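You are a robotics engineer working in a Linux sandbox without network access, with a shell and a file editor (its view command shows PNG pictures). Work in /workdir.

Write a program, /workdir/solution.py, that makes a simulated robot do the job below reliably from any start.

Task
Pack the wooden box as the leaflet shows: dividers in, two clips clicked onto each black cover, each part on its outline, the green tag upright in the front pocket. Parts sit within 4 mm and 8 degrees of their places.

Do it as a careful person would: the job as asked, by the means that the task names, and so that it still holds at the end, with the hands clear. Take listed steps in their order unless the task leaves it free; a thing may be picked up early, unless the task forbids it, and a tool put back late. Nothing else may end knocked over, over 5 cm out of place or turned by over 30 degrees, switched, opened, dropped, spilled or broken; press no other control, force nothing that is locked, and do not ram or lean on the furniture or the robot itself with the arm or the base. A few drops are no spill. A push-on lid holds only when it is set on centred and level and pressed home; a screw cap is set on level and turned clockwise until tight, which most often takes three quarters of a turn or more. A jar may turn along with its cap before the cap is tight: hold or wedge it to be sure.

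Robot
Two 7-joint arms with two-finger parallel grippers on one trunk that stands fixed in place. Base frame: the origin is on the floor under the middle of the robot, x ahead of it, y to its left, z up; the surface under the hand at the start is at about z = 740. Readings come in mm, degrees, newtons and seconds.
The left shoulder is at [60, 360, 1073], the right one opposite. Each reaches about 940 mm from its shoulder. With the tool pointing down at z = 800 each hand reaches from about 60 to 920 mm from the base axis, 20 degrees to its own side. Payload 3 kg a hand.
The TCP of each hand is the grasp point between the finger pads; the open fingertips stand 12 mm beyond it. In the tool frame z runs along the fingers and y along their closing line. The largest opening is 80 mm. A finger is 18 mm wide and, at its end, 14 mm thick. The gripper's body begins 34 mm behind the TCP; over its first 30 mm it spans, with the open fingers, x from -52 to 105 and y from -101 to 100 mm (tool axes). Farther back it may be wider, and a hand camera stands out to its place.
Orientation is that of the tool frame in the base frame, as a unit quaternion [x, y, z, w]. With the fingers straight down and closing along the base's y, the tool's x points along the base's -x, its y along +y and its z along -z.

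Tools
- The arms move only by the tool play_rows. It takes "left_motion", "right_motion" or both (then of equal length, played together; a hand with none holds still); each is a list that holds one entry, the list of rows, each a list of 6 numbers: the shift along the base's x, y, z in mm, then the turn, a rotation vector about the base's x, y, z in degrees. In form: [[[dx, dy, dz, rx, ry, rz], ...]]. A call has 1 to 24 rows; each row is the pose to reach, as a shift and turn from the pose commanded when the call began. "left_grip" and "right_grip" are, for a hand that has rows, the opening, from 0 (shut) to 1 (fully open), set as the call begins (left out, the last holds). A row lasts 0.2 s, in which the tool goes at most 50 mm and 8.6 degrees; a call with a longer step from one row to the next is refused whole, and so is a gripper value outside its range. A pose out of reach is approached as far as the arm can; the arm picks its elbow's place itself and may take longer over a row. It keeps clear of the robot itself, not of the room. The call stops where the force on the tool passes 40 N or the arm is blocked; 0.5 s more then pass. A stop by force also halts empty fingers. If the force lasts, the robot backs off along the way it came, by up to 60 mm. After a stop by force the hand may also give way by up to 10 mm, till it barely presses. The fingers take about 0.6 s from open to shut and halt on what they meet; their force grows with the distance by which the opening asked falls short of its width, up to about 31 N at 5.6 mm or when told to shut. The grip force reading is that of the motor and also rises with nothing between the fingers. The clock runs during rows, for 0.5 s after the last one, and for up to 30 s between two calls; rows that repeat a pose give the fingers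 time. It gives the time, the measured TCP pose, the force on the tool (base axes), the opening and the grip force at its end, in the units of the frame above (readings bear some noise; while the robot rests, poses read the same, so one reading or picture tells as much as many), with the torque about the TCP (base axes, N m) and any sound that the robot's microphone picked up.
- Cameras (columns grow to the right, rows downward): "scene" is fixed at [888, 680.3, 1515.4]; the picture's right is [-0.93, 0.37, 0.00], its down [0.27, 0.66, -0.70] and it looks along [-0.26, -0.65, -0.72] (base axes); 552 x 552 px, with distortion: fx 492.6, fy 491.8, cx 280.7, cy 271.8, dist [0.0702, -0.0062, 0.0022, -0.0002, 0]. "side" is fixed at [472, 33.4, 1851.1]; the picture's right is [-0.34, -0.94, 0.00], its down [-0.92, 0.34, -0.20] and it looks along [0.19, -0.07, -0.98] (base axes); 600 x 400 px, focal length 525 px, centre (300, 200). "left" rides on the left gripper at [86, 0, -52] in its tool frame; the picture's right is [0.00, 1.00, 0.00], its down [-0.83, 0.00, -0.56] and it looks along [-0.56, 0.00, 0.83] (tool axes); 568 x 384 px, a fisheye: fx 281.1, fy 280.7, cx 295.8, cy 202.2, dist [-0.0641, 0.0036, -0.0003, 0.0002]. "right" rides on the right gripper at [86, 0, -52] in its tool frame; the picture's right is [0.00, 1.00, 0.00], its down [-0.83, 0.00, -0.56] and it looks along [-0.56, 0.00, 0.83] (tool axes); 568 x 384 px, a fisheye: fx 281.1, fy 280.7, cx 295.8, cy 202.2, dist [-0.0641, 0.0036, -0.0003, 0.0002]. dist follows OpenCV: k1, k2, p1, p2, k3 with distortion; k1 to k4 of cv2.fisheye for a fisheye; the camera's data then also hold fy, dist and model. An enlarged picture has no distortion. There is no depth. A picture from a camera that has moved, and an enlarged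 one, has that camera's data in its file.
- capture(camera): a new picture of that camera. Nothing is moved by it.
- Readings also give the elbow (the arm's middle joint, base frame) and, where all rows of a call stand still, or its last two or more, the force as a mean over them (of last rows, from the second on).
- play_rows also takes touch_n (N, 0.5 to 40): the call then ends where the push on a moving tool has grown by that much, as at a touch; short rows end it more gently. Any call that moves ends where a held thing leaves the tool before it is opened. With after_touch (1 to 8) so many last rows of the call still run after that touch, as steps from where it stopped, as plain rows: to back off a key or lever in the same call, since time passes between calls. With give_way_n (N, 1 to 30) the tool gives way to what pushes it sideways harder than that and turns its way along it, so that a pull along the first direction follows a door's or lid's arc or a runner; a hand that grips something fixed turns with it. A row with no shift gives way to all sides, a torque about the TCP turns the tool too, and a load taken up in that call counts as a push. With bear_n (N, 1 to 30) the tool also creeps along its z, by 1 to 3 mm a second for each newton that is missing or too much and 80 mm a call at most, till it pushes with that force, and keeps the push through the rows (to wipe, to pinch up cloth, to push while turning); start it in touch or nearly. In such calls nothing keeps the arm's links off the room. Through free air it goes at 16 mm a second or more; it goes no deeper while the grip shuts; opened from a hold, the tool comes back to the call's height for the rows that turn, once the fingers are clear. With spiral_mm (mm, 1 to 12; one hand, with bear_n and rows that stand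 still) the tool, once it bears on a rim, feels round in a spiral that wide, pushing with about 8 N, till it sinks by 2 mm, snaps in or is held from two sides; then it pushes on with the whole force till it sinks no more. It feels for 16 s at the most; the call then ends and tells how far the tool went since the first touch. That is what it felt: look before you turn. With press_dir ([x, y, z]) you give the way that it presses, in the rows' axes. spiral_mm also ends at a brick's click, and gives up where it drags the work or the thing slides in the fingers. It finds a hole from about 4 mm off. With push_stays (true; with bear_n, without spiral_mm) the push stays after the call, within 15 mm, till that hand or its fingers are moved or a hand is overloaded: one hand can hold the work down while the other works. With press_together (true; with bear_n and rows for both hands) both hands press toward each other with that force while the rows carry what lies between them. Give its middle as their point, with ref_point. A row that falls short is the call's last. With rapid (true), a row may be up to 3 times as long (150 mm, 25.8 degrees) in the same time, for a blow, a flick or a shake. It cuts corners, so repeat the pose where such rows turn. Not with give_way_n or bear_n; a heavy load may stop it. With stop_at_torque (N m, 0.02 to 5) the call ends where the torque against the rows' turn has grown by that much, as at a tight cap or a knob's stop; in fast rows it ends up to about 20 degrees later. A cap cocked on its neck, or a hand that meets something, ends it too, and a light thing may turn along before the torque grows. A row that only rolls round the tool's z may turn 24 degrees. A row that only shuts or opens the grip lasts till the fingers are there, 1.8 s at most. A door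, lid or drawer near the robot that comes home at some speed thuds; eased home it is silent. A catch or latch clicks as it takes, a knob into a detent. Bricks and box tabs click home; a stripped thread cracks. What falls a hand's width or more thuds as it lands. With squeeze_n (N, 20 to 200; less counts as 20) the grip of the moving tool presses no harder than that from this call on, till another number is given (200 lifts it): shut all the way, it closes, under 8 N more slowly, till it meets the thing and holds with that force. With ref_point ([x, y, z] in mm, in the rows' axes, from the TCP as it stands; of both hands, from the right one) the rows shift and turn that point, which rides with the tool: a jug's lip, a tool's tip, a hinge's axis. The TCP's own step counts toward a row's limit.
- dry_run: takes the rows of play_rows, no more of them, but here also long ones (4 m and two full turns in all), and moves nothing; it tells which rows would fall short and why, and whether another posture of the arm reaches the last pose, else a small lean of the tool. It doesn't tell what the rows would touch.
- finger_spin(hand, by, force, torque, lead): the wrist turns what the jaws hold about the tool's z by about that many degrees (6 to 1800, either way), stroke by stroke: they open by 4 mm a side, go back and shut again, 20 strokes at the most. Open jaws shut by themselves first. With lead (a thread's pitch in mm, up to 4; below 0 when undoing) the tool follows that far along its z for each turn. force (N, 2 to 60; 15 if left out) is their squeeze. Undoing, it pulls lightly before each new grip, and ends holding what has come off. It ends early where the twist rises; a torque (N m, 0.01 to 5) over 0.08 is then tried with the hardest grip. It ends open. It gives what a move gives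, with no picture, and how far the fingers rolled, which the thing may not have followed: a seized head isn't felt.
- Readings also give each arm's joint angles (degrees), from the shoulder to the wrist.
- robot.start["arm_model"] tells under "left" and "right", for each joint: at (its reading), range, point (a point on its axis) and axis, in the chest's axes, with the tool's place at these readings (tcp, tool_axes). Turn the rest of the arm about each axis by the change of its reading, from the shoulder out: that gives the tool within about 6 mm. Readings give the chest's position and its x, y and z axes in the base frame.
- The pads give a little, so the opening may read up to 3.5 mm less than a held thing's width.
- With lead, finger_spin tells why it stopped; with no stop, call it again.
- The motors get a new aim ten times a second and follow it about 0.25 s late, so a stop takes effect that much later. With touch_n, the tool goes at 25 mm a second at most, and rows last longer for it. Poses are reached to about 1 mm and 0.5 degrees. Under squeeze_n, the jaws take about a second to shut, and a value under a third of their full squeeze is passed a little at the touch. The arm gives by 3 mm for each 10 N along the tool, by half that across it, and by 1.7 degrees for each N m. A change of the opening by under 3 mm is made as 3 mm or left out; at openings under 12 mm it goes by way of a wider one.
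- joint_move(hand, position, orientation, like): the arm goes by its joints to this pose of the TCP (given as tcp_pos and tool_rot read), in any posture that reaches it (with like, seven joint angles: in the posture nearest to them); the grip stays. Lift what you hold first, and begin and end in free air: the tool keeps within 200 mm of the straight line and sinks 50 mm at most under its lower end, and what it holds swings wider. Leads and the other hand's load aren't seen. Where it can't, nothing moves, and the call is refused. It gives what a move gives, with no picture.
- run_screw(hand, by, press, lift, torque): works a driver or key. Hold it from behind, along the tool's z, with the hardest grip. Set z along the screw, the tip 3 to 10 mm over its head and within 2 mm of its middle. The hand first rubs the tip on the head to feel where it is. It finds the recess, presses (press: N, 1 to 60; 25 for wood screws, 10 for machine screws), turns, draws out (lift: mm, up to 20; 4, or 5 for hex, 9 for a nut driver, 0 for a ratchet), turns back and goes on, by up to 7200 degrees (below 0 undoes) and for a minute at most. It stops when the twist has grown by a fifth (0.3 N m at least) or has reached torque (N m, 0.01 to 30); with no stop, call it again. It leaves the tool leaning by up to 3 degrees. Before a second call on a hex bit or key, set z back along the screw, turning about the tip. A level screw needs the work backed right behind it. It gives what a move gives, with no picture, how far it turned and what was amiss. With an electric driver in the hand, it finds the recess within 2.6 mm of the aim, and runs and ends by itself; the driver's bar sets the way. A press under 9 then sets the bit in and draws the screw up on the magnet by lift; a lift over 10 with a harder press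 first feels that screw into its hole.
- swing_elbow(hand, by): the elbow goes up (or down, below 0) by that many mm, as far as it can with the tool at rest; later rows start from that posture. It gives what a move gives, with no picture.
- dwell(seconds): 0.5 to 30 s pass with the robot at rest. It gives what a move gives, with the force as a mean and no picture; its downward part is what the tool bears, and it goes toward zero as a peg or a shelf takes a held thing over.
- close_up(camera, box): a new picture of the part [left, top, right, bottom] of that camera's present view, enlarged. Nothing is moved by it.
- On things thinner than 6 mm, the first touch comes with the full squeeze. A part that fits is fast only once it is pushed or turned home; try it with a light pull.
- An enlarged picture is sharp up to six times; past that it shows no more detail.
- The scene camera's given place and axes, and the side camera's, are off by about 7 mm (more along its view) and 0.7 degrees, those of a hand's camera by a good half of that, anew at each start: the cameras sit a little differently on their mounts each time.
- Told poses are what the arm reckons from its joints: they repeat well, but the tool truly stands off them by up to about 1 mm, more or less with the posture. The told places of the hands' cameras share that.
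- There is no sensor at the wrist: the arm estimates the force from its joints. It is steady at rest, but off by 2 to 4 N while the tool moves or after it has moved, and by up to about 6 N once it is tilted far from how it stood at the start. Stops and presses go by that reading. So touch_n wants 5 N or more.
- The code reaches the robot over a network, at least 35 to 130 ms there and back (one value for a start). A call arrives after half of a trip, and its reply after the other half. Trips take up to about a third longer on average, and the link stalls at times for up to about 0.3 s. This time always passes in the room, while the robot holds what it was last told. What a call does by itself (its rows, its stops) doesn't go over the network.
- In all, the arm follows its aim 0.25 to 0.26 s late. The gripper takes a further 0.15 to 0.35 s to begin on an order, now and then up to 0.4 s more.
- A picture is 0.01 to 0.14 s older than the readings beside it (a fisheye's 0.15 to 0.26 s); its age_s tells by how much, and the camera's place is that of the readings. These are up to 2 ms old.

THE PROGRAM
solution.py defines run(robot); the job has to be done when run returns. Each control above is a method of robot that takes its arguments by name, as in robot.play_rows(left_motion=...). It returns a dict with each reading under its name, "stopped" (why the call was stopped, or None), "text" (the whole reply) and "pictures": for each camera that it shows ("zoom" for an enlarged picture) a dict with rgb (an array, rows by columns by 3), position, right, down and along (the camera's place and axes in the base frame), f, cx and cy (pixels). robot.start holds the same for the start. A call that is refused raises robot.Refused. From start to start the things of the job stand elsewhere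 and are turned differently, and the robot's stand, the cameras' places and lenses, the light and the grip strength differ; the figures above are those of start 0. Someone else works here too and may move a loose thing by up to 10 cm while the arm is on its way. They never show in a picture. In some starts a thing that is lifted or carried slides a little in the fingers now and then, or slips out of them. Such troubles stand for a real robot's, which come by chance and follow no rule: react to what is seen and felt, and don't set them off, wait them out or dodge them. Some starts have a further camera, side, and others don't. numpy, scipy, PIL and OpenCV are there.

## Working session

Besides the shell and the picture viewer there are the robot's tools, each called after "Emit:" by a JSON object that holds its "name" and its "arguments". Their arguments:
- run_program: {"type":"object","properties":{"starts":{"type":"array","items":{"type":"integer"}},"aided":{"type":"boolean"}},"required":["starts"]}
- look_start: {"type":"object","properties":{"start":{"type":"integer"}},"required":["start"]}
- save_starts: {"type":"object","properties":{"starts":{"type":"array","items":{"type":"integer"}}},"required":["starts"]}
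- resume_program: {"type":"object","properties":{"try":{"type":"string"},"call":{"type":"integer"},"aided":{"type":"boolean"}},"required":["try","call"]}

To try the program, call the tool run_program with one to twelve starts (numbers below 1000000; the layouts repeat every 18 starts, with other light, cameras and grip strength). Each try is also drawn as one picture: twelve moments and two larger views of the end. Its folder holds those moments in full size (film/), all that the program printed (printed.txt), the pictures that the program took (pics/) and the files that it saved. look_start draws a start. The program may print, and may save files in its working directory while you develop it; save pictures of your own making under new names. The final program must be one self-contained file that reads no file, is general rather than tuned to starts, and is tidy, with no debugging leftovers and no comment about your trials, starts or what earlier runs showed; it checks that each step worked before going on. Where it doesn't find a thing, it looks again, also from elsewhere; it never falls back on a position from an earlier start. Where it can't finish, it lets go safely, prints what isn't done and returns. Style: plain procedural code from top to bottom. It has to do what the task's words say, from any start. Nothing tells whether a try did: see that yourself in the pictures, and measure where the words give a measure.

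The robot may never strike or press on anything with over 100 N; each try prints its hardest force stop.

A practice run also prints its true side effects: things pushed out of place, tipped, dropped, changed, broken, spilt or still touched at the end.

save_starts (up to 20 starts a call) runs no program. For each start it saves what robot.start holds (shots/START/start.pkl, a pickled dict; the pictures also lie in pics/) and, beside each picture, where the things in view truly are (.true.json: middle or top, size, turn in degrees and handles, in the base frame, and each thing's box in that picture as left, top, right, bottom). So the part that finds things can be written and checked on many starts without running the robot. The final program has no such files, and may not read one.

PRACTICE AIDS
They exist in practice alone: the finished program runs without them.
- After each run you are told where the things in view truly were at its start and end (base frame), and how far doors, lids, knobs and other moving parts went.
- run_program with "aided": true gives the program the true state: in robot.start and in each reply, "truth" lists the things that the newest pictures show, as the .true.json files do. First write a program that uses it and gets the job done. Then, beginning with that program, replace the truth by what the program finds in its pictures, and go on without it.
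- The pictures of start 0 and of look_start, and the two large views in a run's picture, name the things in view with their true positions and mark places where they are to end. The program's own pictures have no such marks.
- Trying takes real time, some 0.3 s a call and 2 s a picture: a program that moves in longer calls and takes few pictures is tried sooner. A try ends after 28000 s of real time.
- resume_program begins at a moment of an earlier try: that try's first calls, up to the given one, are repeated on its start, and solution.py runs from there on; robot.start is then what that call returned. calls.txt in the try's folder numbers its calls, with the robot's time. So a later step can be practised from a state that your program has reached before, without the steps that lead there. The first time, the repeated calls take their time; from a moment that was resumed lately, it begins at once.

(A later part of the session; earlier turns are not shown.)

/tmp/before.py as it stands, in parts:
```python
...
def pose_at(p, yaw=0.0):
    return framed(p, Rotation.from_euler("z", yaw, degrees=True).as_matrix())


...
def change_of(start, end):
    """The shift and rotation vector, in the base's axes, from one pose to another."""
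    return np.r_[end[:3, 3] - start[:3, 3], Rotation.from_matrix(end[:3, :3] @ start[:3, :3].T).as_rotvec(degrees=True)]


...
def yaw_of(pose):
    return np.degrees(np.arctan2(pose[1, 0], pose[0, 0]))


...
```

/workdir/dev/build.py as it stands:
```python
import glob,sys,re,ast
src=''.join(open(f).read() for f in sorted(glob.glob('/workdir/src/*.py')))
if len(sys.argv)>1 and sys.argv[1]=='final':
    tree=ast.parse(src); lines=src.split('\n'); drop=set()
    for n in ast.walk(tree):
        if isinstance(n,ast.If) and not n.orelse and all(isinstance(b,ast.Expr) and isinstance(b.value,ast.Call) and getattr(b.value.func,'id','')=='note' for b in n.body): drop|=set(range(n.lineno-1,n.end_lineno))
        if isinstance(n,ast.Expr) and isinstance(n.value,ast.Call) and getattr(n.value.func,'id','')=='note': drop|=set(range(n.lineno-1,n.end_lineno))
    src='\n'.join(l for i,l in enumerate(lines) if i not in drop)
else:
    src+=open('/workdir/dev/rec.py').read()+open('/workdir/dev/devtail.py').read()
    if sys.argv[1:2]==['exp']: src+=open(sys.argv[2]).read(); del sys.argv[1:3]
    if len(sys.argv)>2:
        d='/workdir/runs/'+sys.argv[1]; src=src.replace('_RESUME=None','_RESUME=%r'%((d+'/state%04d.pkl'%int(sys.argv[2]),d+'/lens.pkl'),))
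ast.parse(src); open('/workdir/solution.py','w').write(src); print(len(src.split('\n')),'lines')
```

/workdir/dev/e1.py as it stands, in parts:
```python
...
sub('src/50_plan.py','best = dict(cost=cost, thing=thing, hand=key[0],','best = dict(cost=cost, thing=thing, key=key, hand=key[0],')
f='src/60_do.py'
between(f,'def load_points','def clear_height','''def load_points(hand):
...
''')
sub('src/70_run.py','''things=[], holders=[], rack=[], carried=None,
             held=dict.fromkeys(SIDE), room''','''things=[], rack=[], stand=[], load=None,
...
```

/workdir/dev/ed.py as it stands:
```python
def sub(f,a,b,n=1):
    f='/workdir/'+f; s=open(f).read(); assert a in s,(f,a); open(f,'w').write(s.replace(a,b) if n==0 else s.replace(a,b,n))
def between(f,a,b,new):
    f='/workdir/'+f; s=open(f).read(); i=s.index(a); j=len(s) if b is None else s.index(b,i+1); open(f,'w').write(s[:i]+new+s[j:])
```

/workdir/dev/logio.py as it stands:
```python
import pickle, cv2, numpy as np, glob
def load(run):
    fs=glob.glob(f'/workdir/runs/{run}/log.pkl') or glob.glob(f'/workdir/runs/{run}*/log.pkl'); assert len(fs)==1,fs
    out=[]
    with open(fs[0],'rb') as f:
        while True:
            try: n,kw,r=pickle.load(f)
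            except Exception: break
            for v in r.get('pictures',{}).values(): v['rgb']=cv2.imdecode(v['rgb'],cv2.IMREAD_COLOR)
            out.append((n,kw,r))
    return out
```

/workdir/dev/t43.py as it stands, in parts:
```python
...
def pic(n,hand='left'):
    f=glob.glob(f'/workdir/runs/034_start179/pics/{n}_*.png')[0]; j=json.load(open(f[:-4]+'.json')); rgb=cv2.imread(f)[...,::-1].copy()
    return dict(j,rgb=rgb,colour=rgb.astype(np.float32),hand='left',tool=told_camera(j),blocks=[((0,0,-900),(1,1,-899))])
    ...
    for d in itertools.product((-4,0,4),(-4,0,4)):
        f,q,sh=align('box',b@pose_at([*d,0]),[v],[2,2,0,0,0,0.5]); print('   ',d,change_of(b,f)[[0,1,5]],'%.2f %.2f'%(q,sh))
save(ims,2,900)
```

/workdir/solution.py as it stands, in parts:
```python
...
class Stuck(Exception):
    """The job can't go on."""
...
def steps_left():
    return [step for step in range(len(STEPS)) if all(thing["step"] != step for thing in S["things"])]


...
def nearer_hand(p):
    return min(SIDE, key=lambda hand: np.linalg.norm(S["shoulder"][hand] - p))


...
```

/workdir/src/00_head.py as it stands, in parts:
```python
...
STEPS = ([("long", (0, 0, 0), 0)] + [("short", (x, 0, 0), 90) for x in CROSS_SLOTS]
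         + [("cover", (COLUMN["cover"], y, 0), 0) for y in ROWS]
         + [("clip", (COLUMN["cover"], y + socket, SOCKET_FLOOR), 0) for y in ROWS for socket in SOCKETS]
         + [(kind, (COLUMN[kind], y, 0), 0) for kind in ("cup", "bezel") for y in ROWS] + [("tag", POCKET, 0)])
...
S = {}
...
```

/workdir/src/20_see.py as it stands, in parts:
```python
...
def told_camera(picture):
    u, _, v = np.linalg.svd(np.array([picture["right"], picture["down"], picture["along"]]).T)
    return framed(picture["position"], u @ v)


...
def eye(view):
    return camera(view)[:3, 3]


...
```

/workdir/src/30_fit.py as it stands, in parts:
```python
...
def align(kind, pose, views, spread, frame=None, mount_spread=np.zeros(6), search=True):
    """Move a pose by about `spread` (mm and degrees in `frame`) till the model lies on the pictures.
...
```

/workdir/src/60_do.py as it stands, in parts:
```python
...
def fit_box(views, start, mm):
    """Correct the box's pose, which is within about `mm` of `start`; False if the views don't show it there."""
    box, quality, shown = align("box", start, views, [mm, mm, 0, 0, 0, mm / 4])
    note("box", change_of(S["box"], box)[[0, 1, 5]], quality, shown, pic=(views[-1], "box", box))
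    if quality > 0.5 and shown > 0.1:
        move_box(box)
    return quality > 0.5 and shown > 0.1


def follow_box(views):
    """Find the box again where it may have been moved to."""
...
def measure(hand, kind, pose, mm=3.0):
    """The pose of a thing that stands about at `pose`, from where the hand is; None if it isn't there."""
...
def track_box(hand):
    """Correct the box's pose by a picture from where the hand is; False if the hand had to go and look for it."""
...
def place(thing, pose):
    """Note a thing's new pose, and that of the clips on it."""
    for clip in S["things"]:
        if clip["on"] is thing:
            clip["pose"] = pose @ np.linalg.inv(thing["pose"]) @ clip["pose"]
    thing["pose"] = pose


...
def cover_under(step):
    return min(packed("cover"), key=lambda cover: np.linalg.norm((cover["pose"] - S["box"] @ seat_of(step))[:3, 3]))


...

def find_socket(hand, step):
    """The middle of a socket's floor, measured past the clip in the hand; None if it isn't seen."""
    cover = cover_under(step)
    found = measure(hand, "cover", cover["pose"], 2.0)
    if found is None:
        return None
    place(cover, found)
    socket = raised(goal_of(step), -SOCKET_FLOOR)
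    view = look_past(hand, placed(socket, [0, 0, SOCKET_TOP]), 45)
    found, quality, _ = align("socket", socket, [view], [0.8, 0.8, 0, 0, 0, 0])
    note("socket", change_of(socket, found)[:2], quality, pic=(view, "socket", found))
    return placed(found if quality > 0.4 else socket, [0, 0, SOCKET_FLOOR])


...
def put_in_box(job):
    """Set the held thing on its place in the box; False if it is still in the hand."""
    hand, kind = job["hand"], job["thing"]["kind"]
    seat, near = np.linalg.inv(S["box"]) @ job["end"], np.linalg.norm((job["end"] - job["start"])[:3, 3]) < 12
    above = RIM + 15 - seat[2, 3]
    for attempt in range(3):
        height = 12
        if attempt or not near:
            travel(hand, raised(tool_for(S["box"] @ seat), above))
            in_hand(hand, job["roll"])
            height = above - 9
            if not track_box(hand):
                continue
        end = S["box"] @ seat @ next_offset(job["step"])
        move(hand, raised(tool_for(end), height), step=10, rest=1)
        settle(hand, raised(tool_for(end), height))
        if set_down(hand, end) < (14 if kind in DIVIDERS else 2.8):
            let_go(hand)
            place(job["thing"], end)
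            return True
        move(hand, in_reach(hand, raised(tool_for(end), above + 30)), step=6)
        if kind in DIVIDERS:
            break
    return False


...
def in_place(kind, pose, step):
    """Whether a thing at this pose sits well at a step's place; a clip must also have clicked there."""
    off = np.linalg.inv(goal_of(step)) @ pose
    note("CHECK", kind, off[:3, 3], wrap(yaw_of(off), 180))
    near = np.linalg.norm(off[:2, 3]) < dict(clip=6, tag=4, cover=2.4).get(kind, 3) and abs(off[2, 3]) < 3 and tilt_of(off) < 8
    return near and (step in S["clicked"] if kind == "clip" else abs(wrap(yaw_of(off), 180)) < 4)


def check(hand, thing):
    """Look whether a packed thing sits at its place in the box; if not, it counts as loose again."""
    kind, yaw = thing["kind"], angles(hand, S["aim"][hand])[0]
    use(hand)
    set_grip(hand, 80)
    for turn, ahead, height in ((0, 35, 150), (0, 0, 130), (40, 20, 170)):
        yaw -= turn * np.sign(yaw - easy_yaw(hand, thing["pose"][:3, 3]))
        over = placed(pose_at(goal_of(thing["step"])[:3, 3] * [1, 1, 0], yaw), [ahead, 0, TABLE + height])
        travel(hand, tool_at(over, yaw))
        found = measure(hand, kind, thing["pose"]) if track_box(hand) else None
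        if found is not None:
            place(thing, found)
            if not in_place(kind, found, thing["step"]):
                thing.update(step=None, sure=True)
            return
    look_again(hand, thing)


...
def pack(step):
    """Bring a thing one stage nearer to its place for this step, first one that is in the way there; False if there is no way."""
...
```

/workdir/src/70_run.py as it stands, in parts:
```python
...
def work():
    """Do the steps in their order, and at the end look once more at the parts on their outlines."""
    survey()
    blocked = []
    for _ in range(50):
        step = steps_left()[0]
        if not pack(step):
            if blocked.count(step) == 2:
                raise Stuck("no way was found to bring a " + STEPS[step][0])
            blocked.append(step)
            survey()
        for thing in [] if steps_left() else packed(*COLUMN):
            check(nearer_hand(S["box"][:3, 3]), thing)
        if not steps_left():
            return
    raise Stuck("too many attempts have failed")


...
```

View /workdir/dev/m.png

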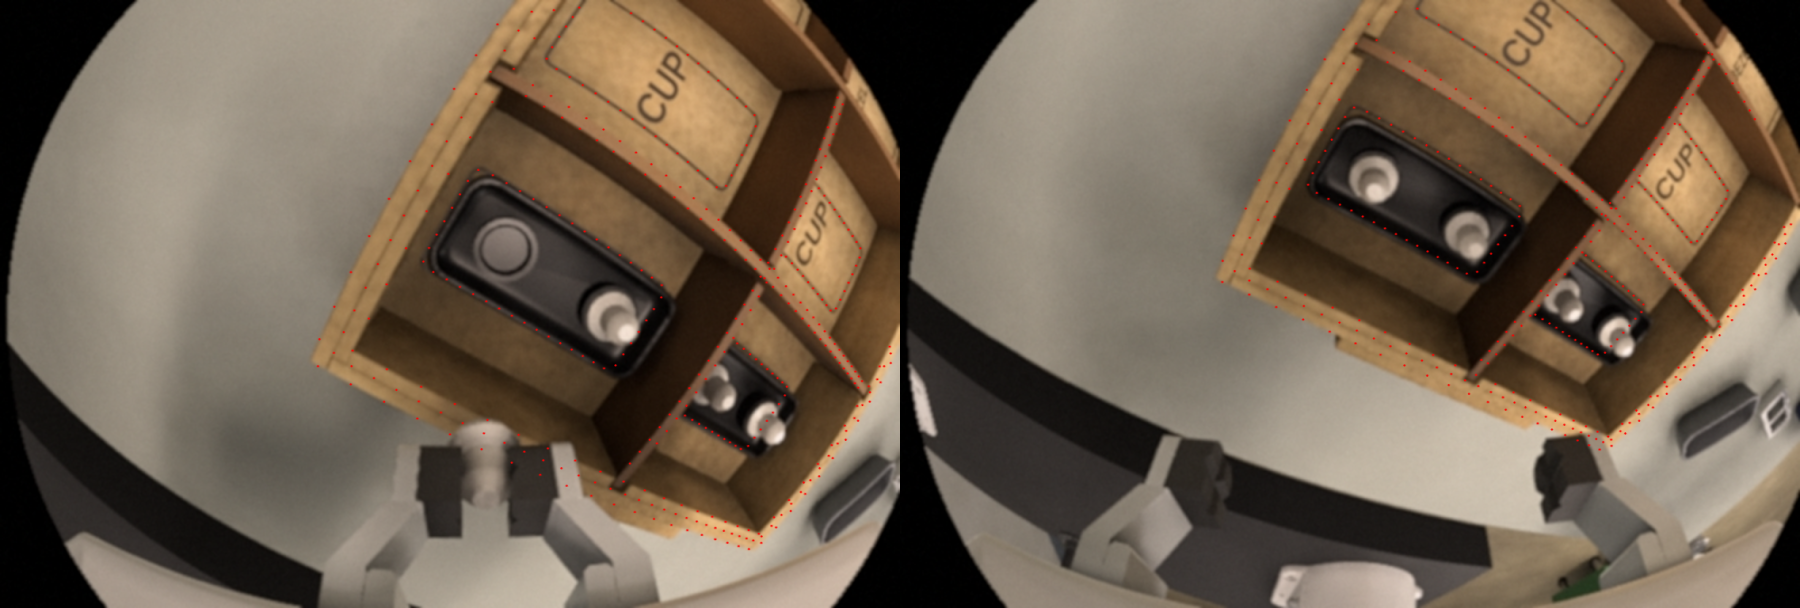

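```bash
cd /workdir/dev; cat > t44.py <<'EOF'
from h import *
import json
def pic(n,hand='left'):
    f=glob.glob(f'/workdir/runs/034_start179/pics/{n}_*.png')[0]; j=json.load(open(f[:-4]+'.json')); rgb=cv2.imread(f)[...,::-1].copy()
    return dict(j,rgb=rgb,colour=rgb.astype(np.float32),hand='left',tool=told_camera(j),blocks=[((0,0,-900),(1,1,-899))])
S.update(mount={'left':np.eye(4)},things=[dict(kind=STEPS[s][0],step=s,pose=np.eye(4),on=None) for s in range(8)],load=None,grey={'left':np.log([140,138,130])})
box=pose_at([585,-242,750],-2)@pose_at([0,4.5,0]); S['box']=box
for n in (320,353,362,364,366,391,393,395,421,458):
    v=pic(n); b,q,sh=align('box',box,[v],[6,6,0,0,0,1.5]); print(n,b[:3,3],'%.2f q %.2f sh %.2f'%(yaw_of(b),q,sh))
b0,_,_=align('box',box,[pic(353)],[6,6,0,0,0,1.5])
for ns in ((362,364,366),(391,393,395)):
    b,q,sh=align('box',b0,[pic(n) for n in ns],[3,3,0,0,0,0.75]); print(ns,change_of(b0,b)[[0,1,5]],'%.2f %.2f'%(q,sh))
v=pic(421); b,q,_=align('box',box,[v],[6,6,4,0.5,0.5,1.5]); b,q,_=align('box',b,[v],[2,2,2,0.5,0.5,0.5])
rng=np.random.default_rng(1); t=time.time()
for i in range(24):
    d=rng.uniform(-1,1,3)*[12,12,3]; f=b@pose_at([d[0],d[1],0],d[2]); out=[]
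    for k in range(3):
        f,q,sh=align('box',f,[v],[2,2,0,0,0,0.5]); out.append('%s q%.2f'%(change_of(b,f)[[0,1,5]].round(1),q))
    print(d.round(1),*out)
print((time.time()-t)/72)
EOF
python t44.py
```

```text
320 [ 587.84 -237.77  750.  ] -2.30 q 0.51 sh 0.45
353 [ 588.19 -237.33  750.  ] -2.25 q 0.54 sh 0.60
362 [ 583.76 -243.18  750.  ] -2.18 q 0.48 sh 0.32
364 [ 585.23 -223.02  750.  ] -2.26 q 0.47 sh 0.78
366 [ 585.23 -223.01  750.  ] -2.25 q 0.41 sh 0.32
391 [ 574.45 -246.29  750.  ] -1.99 q 0.44 sh 0.04
393 [ 583.96 -224.35  750.  ] -2.94 q 0.45 sh 0.46
395 [ 595.6  -224.41  750.  ] -1.08 q 0.61 sh 0.04
421 [ 587.92 -238.8   750.  ] -2.12 q 0.57 sh 0.47
458 [ 587.48 -238.94  750.  ] -2.16 q 0.59 sh 0.49
(362, 364, 366) [-3.75 -5.08  0.01] 0.45 0.44
(391, 393, 395) [-4.49 -7.92  0.07] 0.45 0.15
[ 0.3 10.8 -2.1] [ 0.4 10.2 -0. ] q0.50 [ 0.2  5.7 -0. ] q0.50 [0. 0. 0.] q0.74
[10.8 -4.5 -0.5] [11.4 -0.6 -0.1] q0.40 [11.4 -0.5 -0.1] q0.40 [11.4 -0.5 -0.1] q0.40
[ 7.9 -2.2  0.3] [0. 0. 0.] q0.73 [0. 0. 0.] q0.74 [0. 0. 0.] q0.74
[-11.3   6.1   0.2] [-7.7  0.3  0. ] q0.38 [-0. -0. -0.] q0.74 [0. 0. 0.] q0.74
[-4.1  6.9 -1.2] [ 0.2  5.6 -0. ] q0.50 [0. 0. 0.] q0.74 [0. 0. 0.] q0.74
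[-1.1 -8.8 -0.6] [-0.2 -5.3 -0. ] q0.53 [-0. -0. -0.] q0.74 [ 0. -0.  0.] q0.74
[-7.1 -5.7  1.5] [-0.2 -5.1  0.1] q0.54 [-0. -0. -0.] q0.74 [ 0. -0.  0.] q0.74
[-5.3 -0.4  2.9] [-1.7  0.7  1.4] q0.36 [0. 0. 0.] q0.74 [0. 0. 0.] q0.74
[11.1  5.4  0.2] [11.4 -0.5 -0. ] q0.41 [11.4 -0.5 -0.1] q0.40 [11.4 -0.5 -0.1] q0.40
[-5.4 -8.1  2.8] [-2.  -4.   1.6] q0.24 [0. 0. 0.] q0.74 [0. 0. 0.] q0.74
[ 0.4 -9.2  0.7] [-0.2 -5.2  0. ] q0.54 [-0. -0. -0.] q0.74 [ 0. -0.  0.] q0.74
[6.6 2.7 2.5] [0. 0. 0.] q0.74 [0. 0. 0.] q0.74 [0. 0. 0.] q0.74
[-11.    0.7  -0.2] [-4.1  0.1 -0. ] q0.42 [-0. -0. -0.] q0.74 [0. 0. 0.] q0.74
[-10.5   3.4   2.1] [-1.7  1.6  1.3] q0.31 [0. 0. 0.] q0.74 [0. 0. 0.] q0.74
[ 2.2 -5.8  2. ] [0. 0. 0.] q0.74 [0. 0. 0.] q0.74 [0. 0. 0.] q0.74
[0.2 0.3 1.5] [0. 0. 0.] q0.74 [0. 0. 0.] q0.74 [ 0. -0.  0.] q0.74
[-8.4  7.7  1.1] [0.2 5.7 0. ] q0.50 [0. 0. 0.] q0.74 [0. 0. 0.] q0.74
[ 6.9 -7.4  1.8] [-0.2 -5.1  0.1] q0.54 [-0. -0. -0.] q0.74 [ 0. -0.  0.] q0.74
[ -7.4 -10.    2.1] [ -0.4 -10.9   0.1] q0.52 [-0.2 -5.3  0. ] q0.53 [-0. -0. -0.] q0.74
[ 8.7  9.  -0.2] [ 0.4 10.2 -0. ] q0.50 [ 0.2  5.7 -0. ] q0.50 [0. 0. 0.] q0.74
[ -5.4 -11.8   0.9] [ -0.4 -10.9   0. ] q0.52 [-0.2 -5.3  0. ] q0.53 [-0. -0. -0.] q0.74
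[ 5.3  8.1 -1.3] [ 0.2  5.6 -0. ] q0.50 [0. 0. 0.] q0.74 [0. 0. 0.] q0.74
[-6.8  3.3  1.8] [0. 0. 0.] q0.74 [0. 0. 0.] q0.74 [ 0. -0.  0.] q0.74
[11.1 -8.4 -0.1] [11.1 -6.2 -0.2] q0.22 [11.4 -0.5 -0.1] q0.40 [11.4 -0.5 -0.1] q0.40
0.06710708141326904
```

```bash
cd /workdir; for r in runs/03[0-3]_*; do echo -n "$r: "; grep -E '== (job|drag)' $r/printed.txt 2>/dev/null | sed -E 's/.*== (job|drag) ([a-z]+).*/\2/' | uniq -c | awk '{printf "%s%s ",$1,$2}'; echo; done | tail -40
cat > /tmp/e.py <<'EOF'
import sys; sys.path.insert(0,'/workdir/dev')
from ed import sub
sub('src/60_do.py','''    """Correct the box's pose, which is within about `mm` of `start`; False if the views don't show it there."""
    box, quality, shown = align("box", start, views, [mm, mm, 0, 0, 0, mm / 4])
''','''    """Correct the box's pose, which is within about `mm` of `start`; False if the views don't show it there.

    The parallel lines of the rim can catch the fit a line off, so it is repeated till it stands still."""
    for _ in range(4):
        box, quality, shown = align("box", start, views, [mm, mm, 0, 0, 0, mm / 4])
        if np.linalg.norm((box - start)[:3, 3]) < 1.5:
            break
        start = box
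''')
sub('src/60_do.py','''def find_socket(hand, step):
    """The middle of a socket's floor, measured past the clip in the hand; None if it isn't seen."""
    cover = cover_under(step)
    found = measure(hand, "cover", cover["pose"], 2.0)
    if found is None:
        return None
    place(cover, found)
''','''def track_cover(hand, cover, mm):
    """Correct the pose of a cover and its clips by a picture from where the hand is; False if it isn't seen."""
    found = measure(hand, "cover", cover["pose"], mm)
    if found is not None:
        place(cover, found)
    return found is not None


def find_socket(hand, step):
    """The middle of a socket's floor, measured past the clip in the hand; None if it isn't seen."""
    if not track_cover(hand, cover_under(step), 2.0):
        return None
''')
sub('src/60_do.py','''        found = measure(hand, kind, thing["pose"]) if track_box(hand) else None
        if found is not None:
            place(thing, found)
            if not in_place''','''        if not track_box(hand):
            continue
        found = measure(hand, kind, thing["pose"])
        if thing["on"] and (found is None or not in_place(kind, found, thing["step"])):
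            found = measure(hand, kind, thing["pose"]) if track_cover(hand, thing["on"], 4.0) else None
        if found is not None:
            place(thing, found)
            if not in_place''')
sub('src/70_run.py','''    blocked = []
    for _ in range(50):
        step = steps_left()[0]
        if not pack(step):''','''    begun, blocked = [], []
    while steps_left():
        step = steps_left()[0]
        begun.append(step)
        if begun.count(step) > 12 or len(begun) > 50:
            raise Stuck("too many attempts have failed")
        if not pack(step):''')
sub('src/70_run.py','''            check(nearer_hand(S["box"][:3, 3]), thing)
        if not steps_left():
            return
    raise Stuck("too many attempts have failed")
''','''            check(nearer_hand(S["box"][:3, 3]), thing)
''')
EOF
python /tmp/e.py; python dev/build.py final; diff old/final_034.py solution.py; python -m pyflakes solution.py 2>&1 | head; grep -n "fit_box(" solution.py
```

```text
runs/030_start8: 
runs/031_start8: 
runs/032_start7: 
runs/033_start12: 
runs/033_start13: 
runs/033_start14: 
runs/033_start15: 
runs/033_start16: 
runs/033_start17: 
2153 lines
1565,1566c1565,1572
<     """Correct the box's pose, which is within about `mm` of `start`; False if the views don't show it there."""
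<     box, quality, shown = align("box", start, views, [mm, mm, 0, 0, 0, mm / 4])
---
>     """Correct the box's pose, which is within about `mm` of `start`; False if the views don't show it there.
> 
>     The parallel lines of the rim can catch the fit a line off, so it is repeated till it stands still."""
>     for _ in range(4):
>         box, quality, shown = align("box", start, views, [mm, mm, 0, 0, 0, mm / 4])
>         if np.linalg.norm((box - start)[:3, 3]) < 1.5:
>             break
>         start = box
1884a1891,1898
> def track_cover(hand, cover, mm):
>     """Correct the pose of a cover and its clips by a picture from where the hand is; False if it isn't seen."""
>     found = measure(hand, "cover", cover["pose"], mm)
>     if found is not None:
>         place(cover, found)
>     return found is not None
> 
> 
1887,1889c1901
<     cover = cover_under(step)
<     found = measure(hand, "cover", cover["pose"], 2.0)
<     if found is None:
---
>     if not track_cover(hand, cover_under(step), 2.0):
1891d1902
<     place(cover, found)
2003c2014,2018
<         found = measure(hand, kind, thing["pose"]) if track_box(hand) else None
---
>         if not track_box(hand):
>             continue
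>         found = measure(hand, kind, thing["pose"])
>         if thing["on"] and (found is None or not in_place(kind, found, thing["step"])):
>             found = measure(hand, kind, thing["pose"]) if track_cover(hand, thing["on"], 4.0) else None
2104,2105c2119,2120
<     blocked = []
<     for _ in range(50):
---
>     begun, blocked = [], []
>     while steps_left():
2106a2122,2124
>         begun.append(step)
>         if begun.count(step) > 12 or len(begun) > 50:
>             raise Stuck("too many attempts have failed")
2114,2116d2131
<         if not steps_left():
<             return
<     raise Stuck("too many attempts have failed")
python3.13: No module named pyflakes
1564:def fit_box(views, start, mm):
1580:    if fit_box(views, S["box"], 3.0):
1584:    return fit_box(views, S["box"], 7.0) and fit_box(views, S["box"], 2.0)
1647:    fit_box(views, S["box"], 3.0)
1670:    if fit_box([look_past(hand)], S["box"], 2.0):
```

```bash
cd /workdir; python -c "import ast;ast.parse(open('solution.py').read());import solution;print('ok',solution.COLUMN)"; ls runs/033_start12; for r in runs/033_*; do echo -n "$r: "; cat $r/*.txt | grep -E '== (job|drag)' | sed -E 's/.*== (job|drag) ([a-z]+).*/\2/' | uniq -c | awk '{printf "%s%s ",$1,$2}'; echo; done; rm -rf __pycache__; cp solution.py old/final_035.py; cp -r src old/src_035; md5sum solution.py
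```

```text
ok {'cover': -96.0, 'cup': 0.0, 'bezel': 96.0}
calls.txt
film
film.png
fits.pkl
lens.pkl
log.pkl
notes.txt
o0050_measure.jpg
o0058_box.jpg
o0076_measure.jpg
o0084_box.jpg
o0102_measure.jpg
o0110_box.jpg
o0130_measure.jpg
o0145_box.jpg
o0154_FOUND.jpg
o0160_measure.jpg
o0168_inhand.jpg
o0169_box.jpg
o0182_box.jpg
o0183_measure.jpg
o0189_measure.jpg
o0207_box.jpg
o0218_FOUND.jpg
o0239_inhand.jpg
o0240_box.jpg
o0253_box.jpg
o0254_measure.jpg
o0260_measure.jpg
o0278_box.jpg
o0287_FOUND.jpg
o0291_measure.jpg
o0298_inhand.jpg
o0299_box.jpg
o0312_box.jpg
o0313_measure.jpg
o0316_measure.jpg
o0331_box.jpg
o0340_FOUND.jpg
o0344_measure.jpg
o0351_inhand.jpg
o0352_box.jpg
o0365_box.jpg
o0366_measure.jpg
o0369_measure.jpg
o0384_box.jpg
o0393_FOUND.jpg
o0396_measure.jpg
o0403_inhand.jpg
o0404_box.jpg
o0417_box.jpg
o0418_measure.jpg
o0421_measure.jpg
o0423_measure.jpg
o0438_box.jpg
o0447_FOUND.jpg
o0450_measure.jpg
o0457_inhand.jpg
o0458_box.jpg
o0471_box.jpg
o0472_measure.jpg
o0478_box.jpg
o0479_measure.jpg
o0482_box.jpg
o0483_measure.jpg
o0486_box.jpg
o0487_measure.jpg
o0490_box.jpg
o0491_measure.jpg
o0494_box.jpg
o0495_measure.jpg
o0498_box.jpg
o0499_measure.jpg
pics
printed.txt
solution.py
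state0047.pkl
state0073.pkl
state0099.pkl
state0125.pkl
state0154.pkl
state0183.pkl
state0228.pkl
state0254.pkl
state0287.pkl
state0313.pkl
state0340.pkl
state0366.pkl
state0393.pkl
state0418.pkl
state0447.pkl
state0501.pkl
runs/033_start12: 1long 2short 4cover 4cup 4bezel 
runs/033_start13: 1long 2short 4cover 3cup 4bezel 
runs/033_start14: 1long 2short 5cover 2cup 9bezel 
runs/033_start15: 1long 2short 4cover 4cup 3bezel 
runs/033_start16: 1long 2short 5cover 5cup 4bezel 
runs/033_start17: 1long 2short 6cover 3cup 4bezel 
57128a7bdab104bb80cca38070127258  solution.py
```

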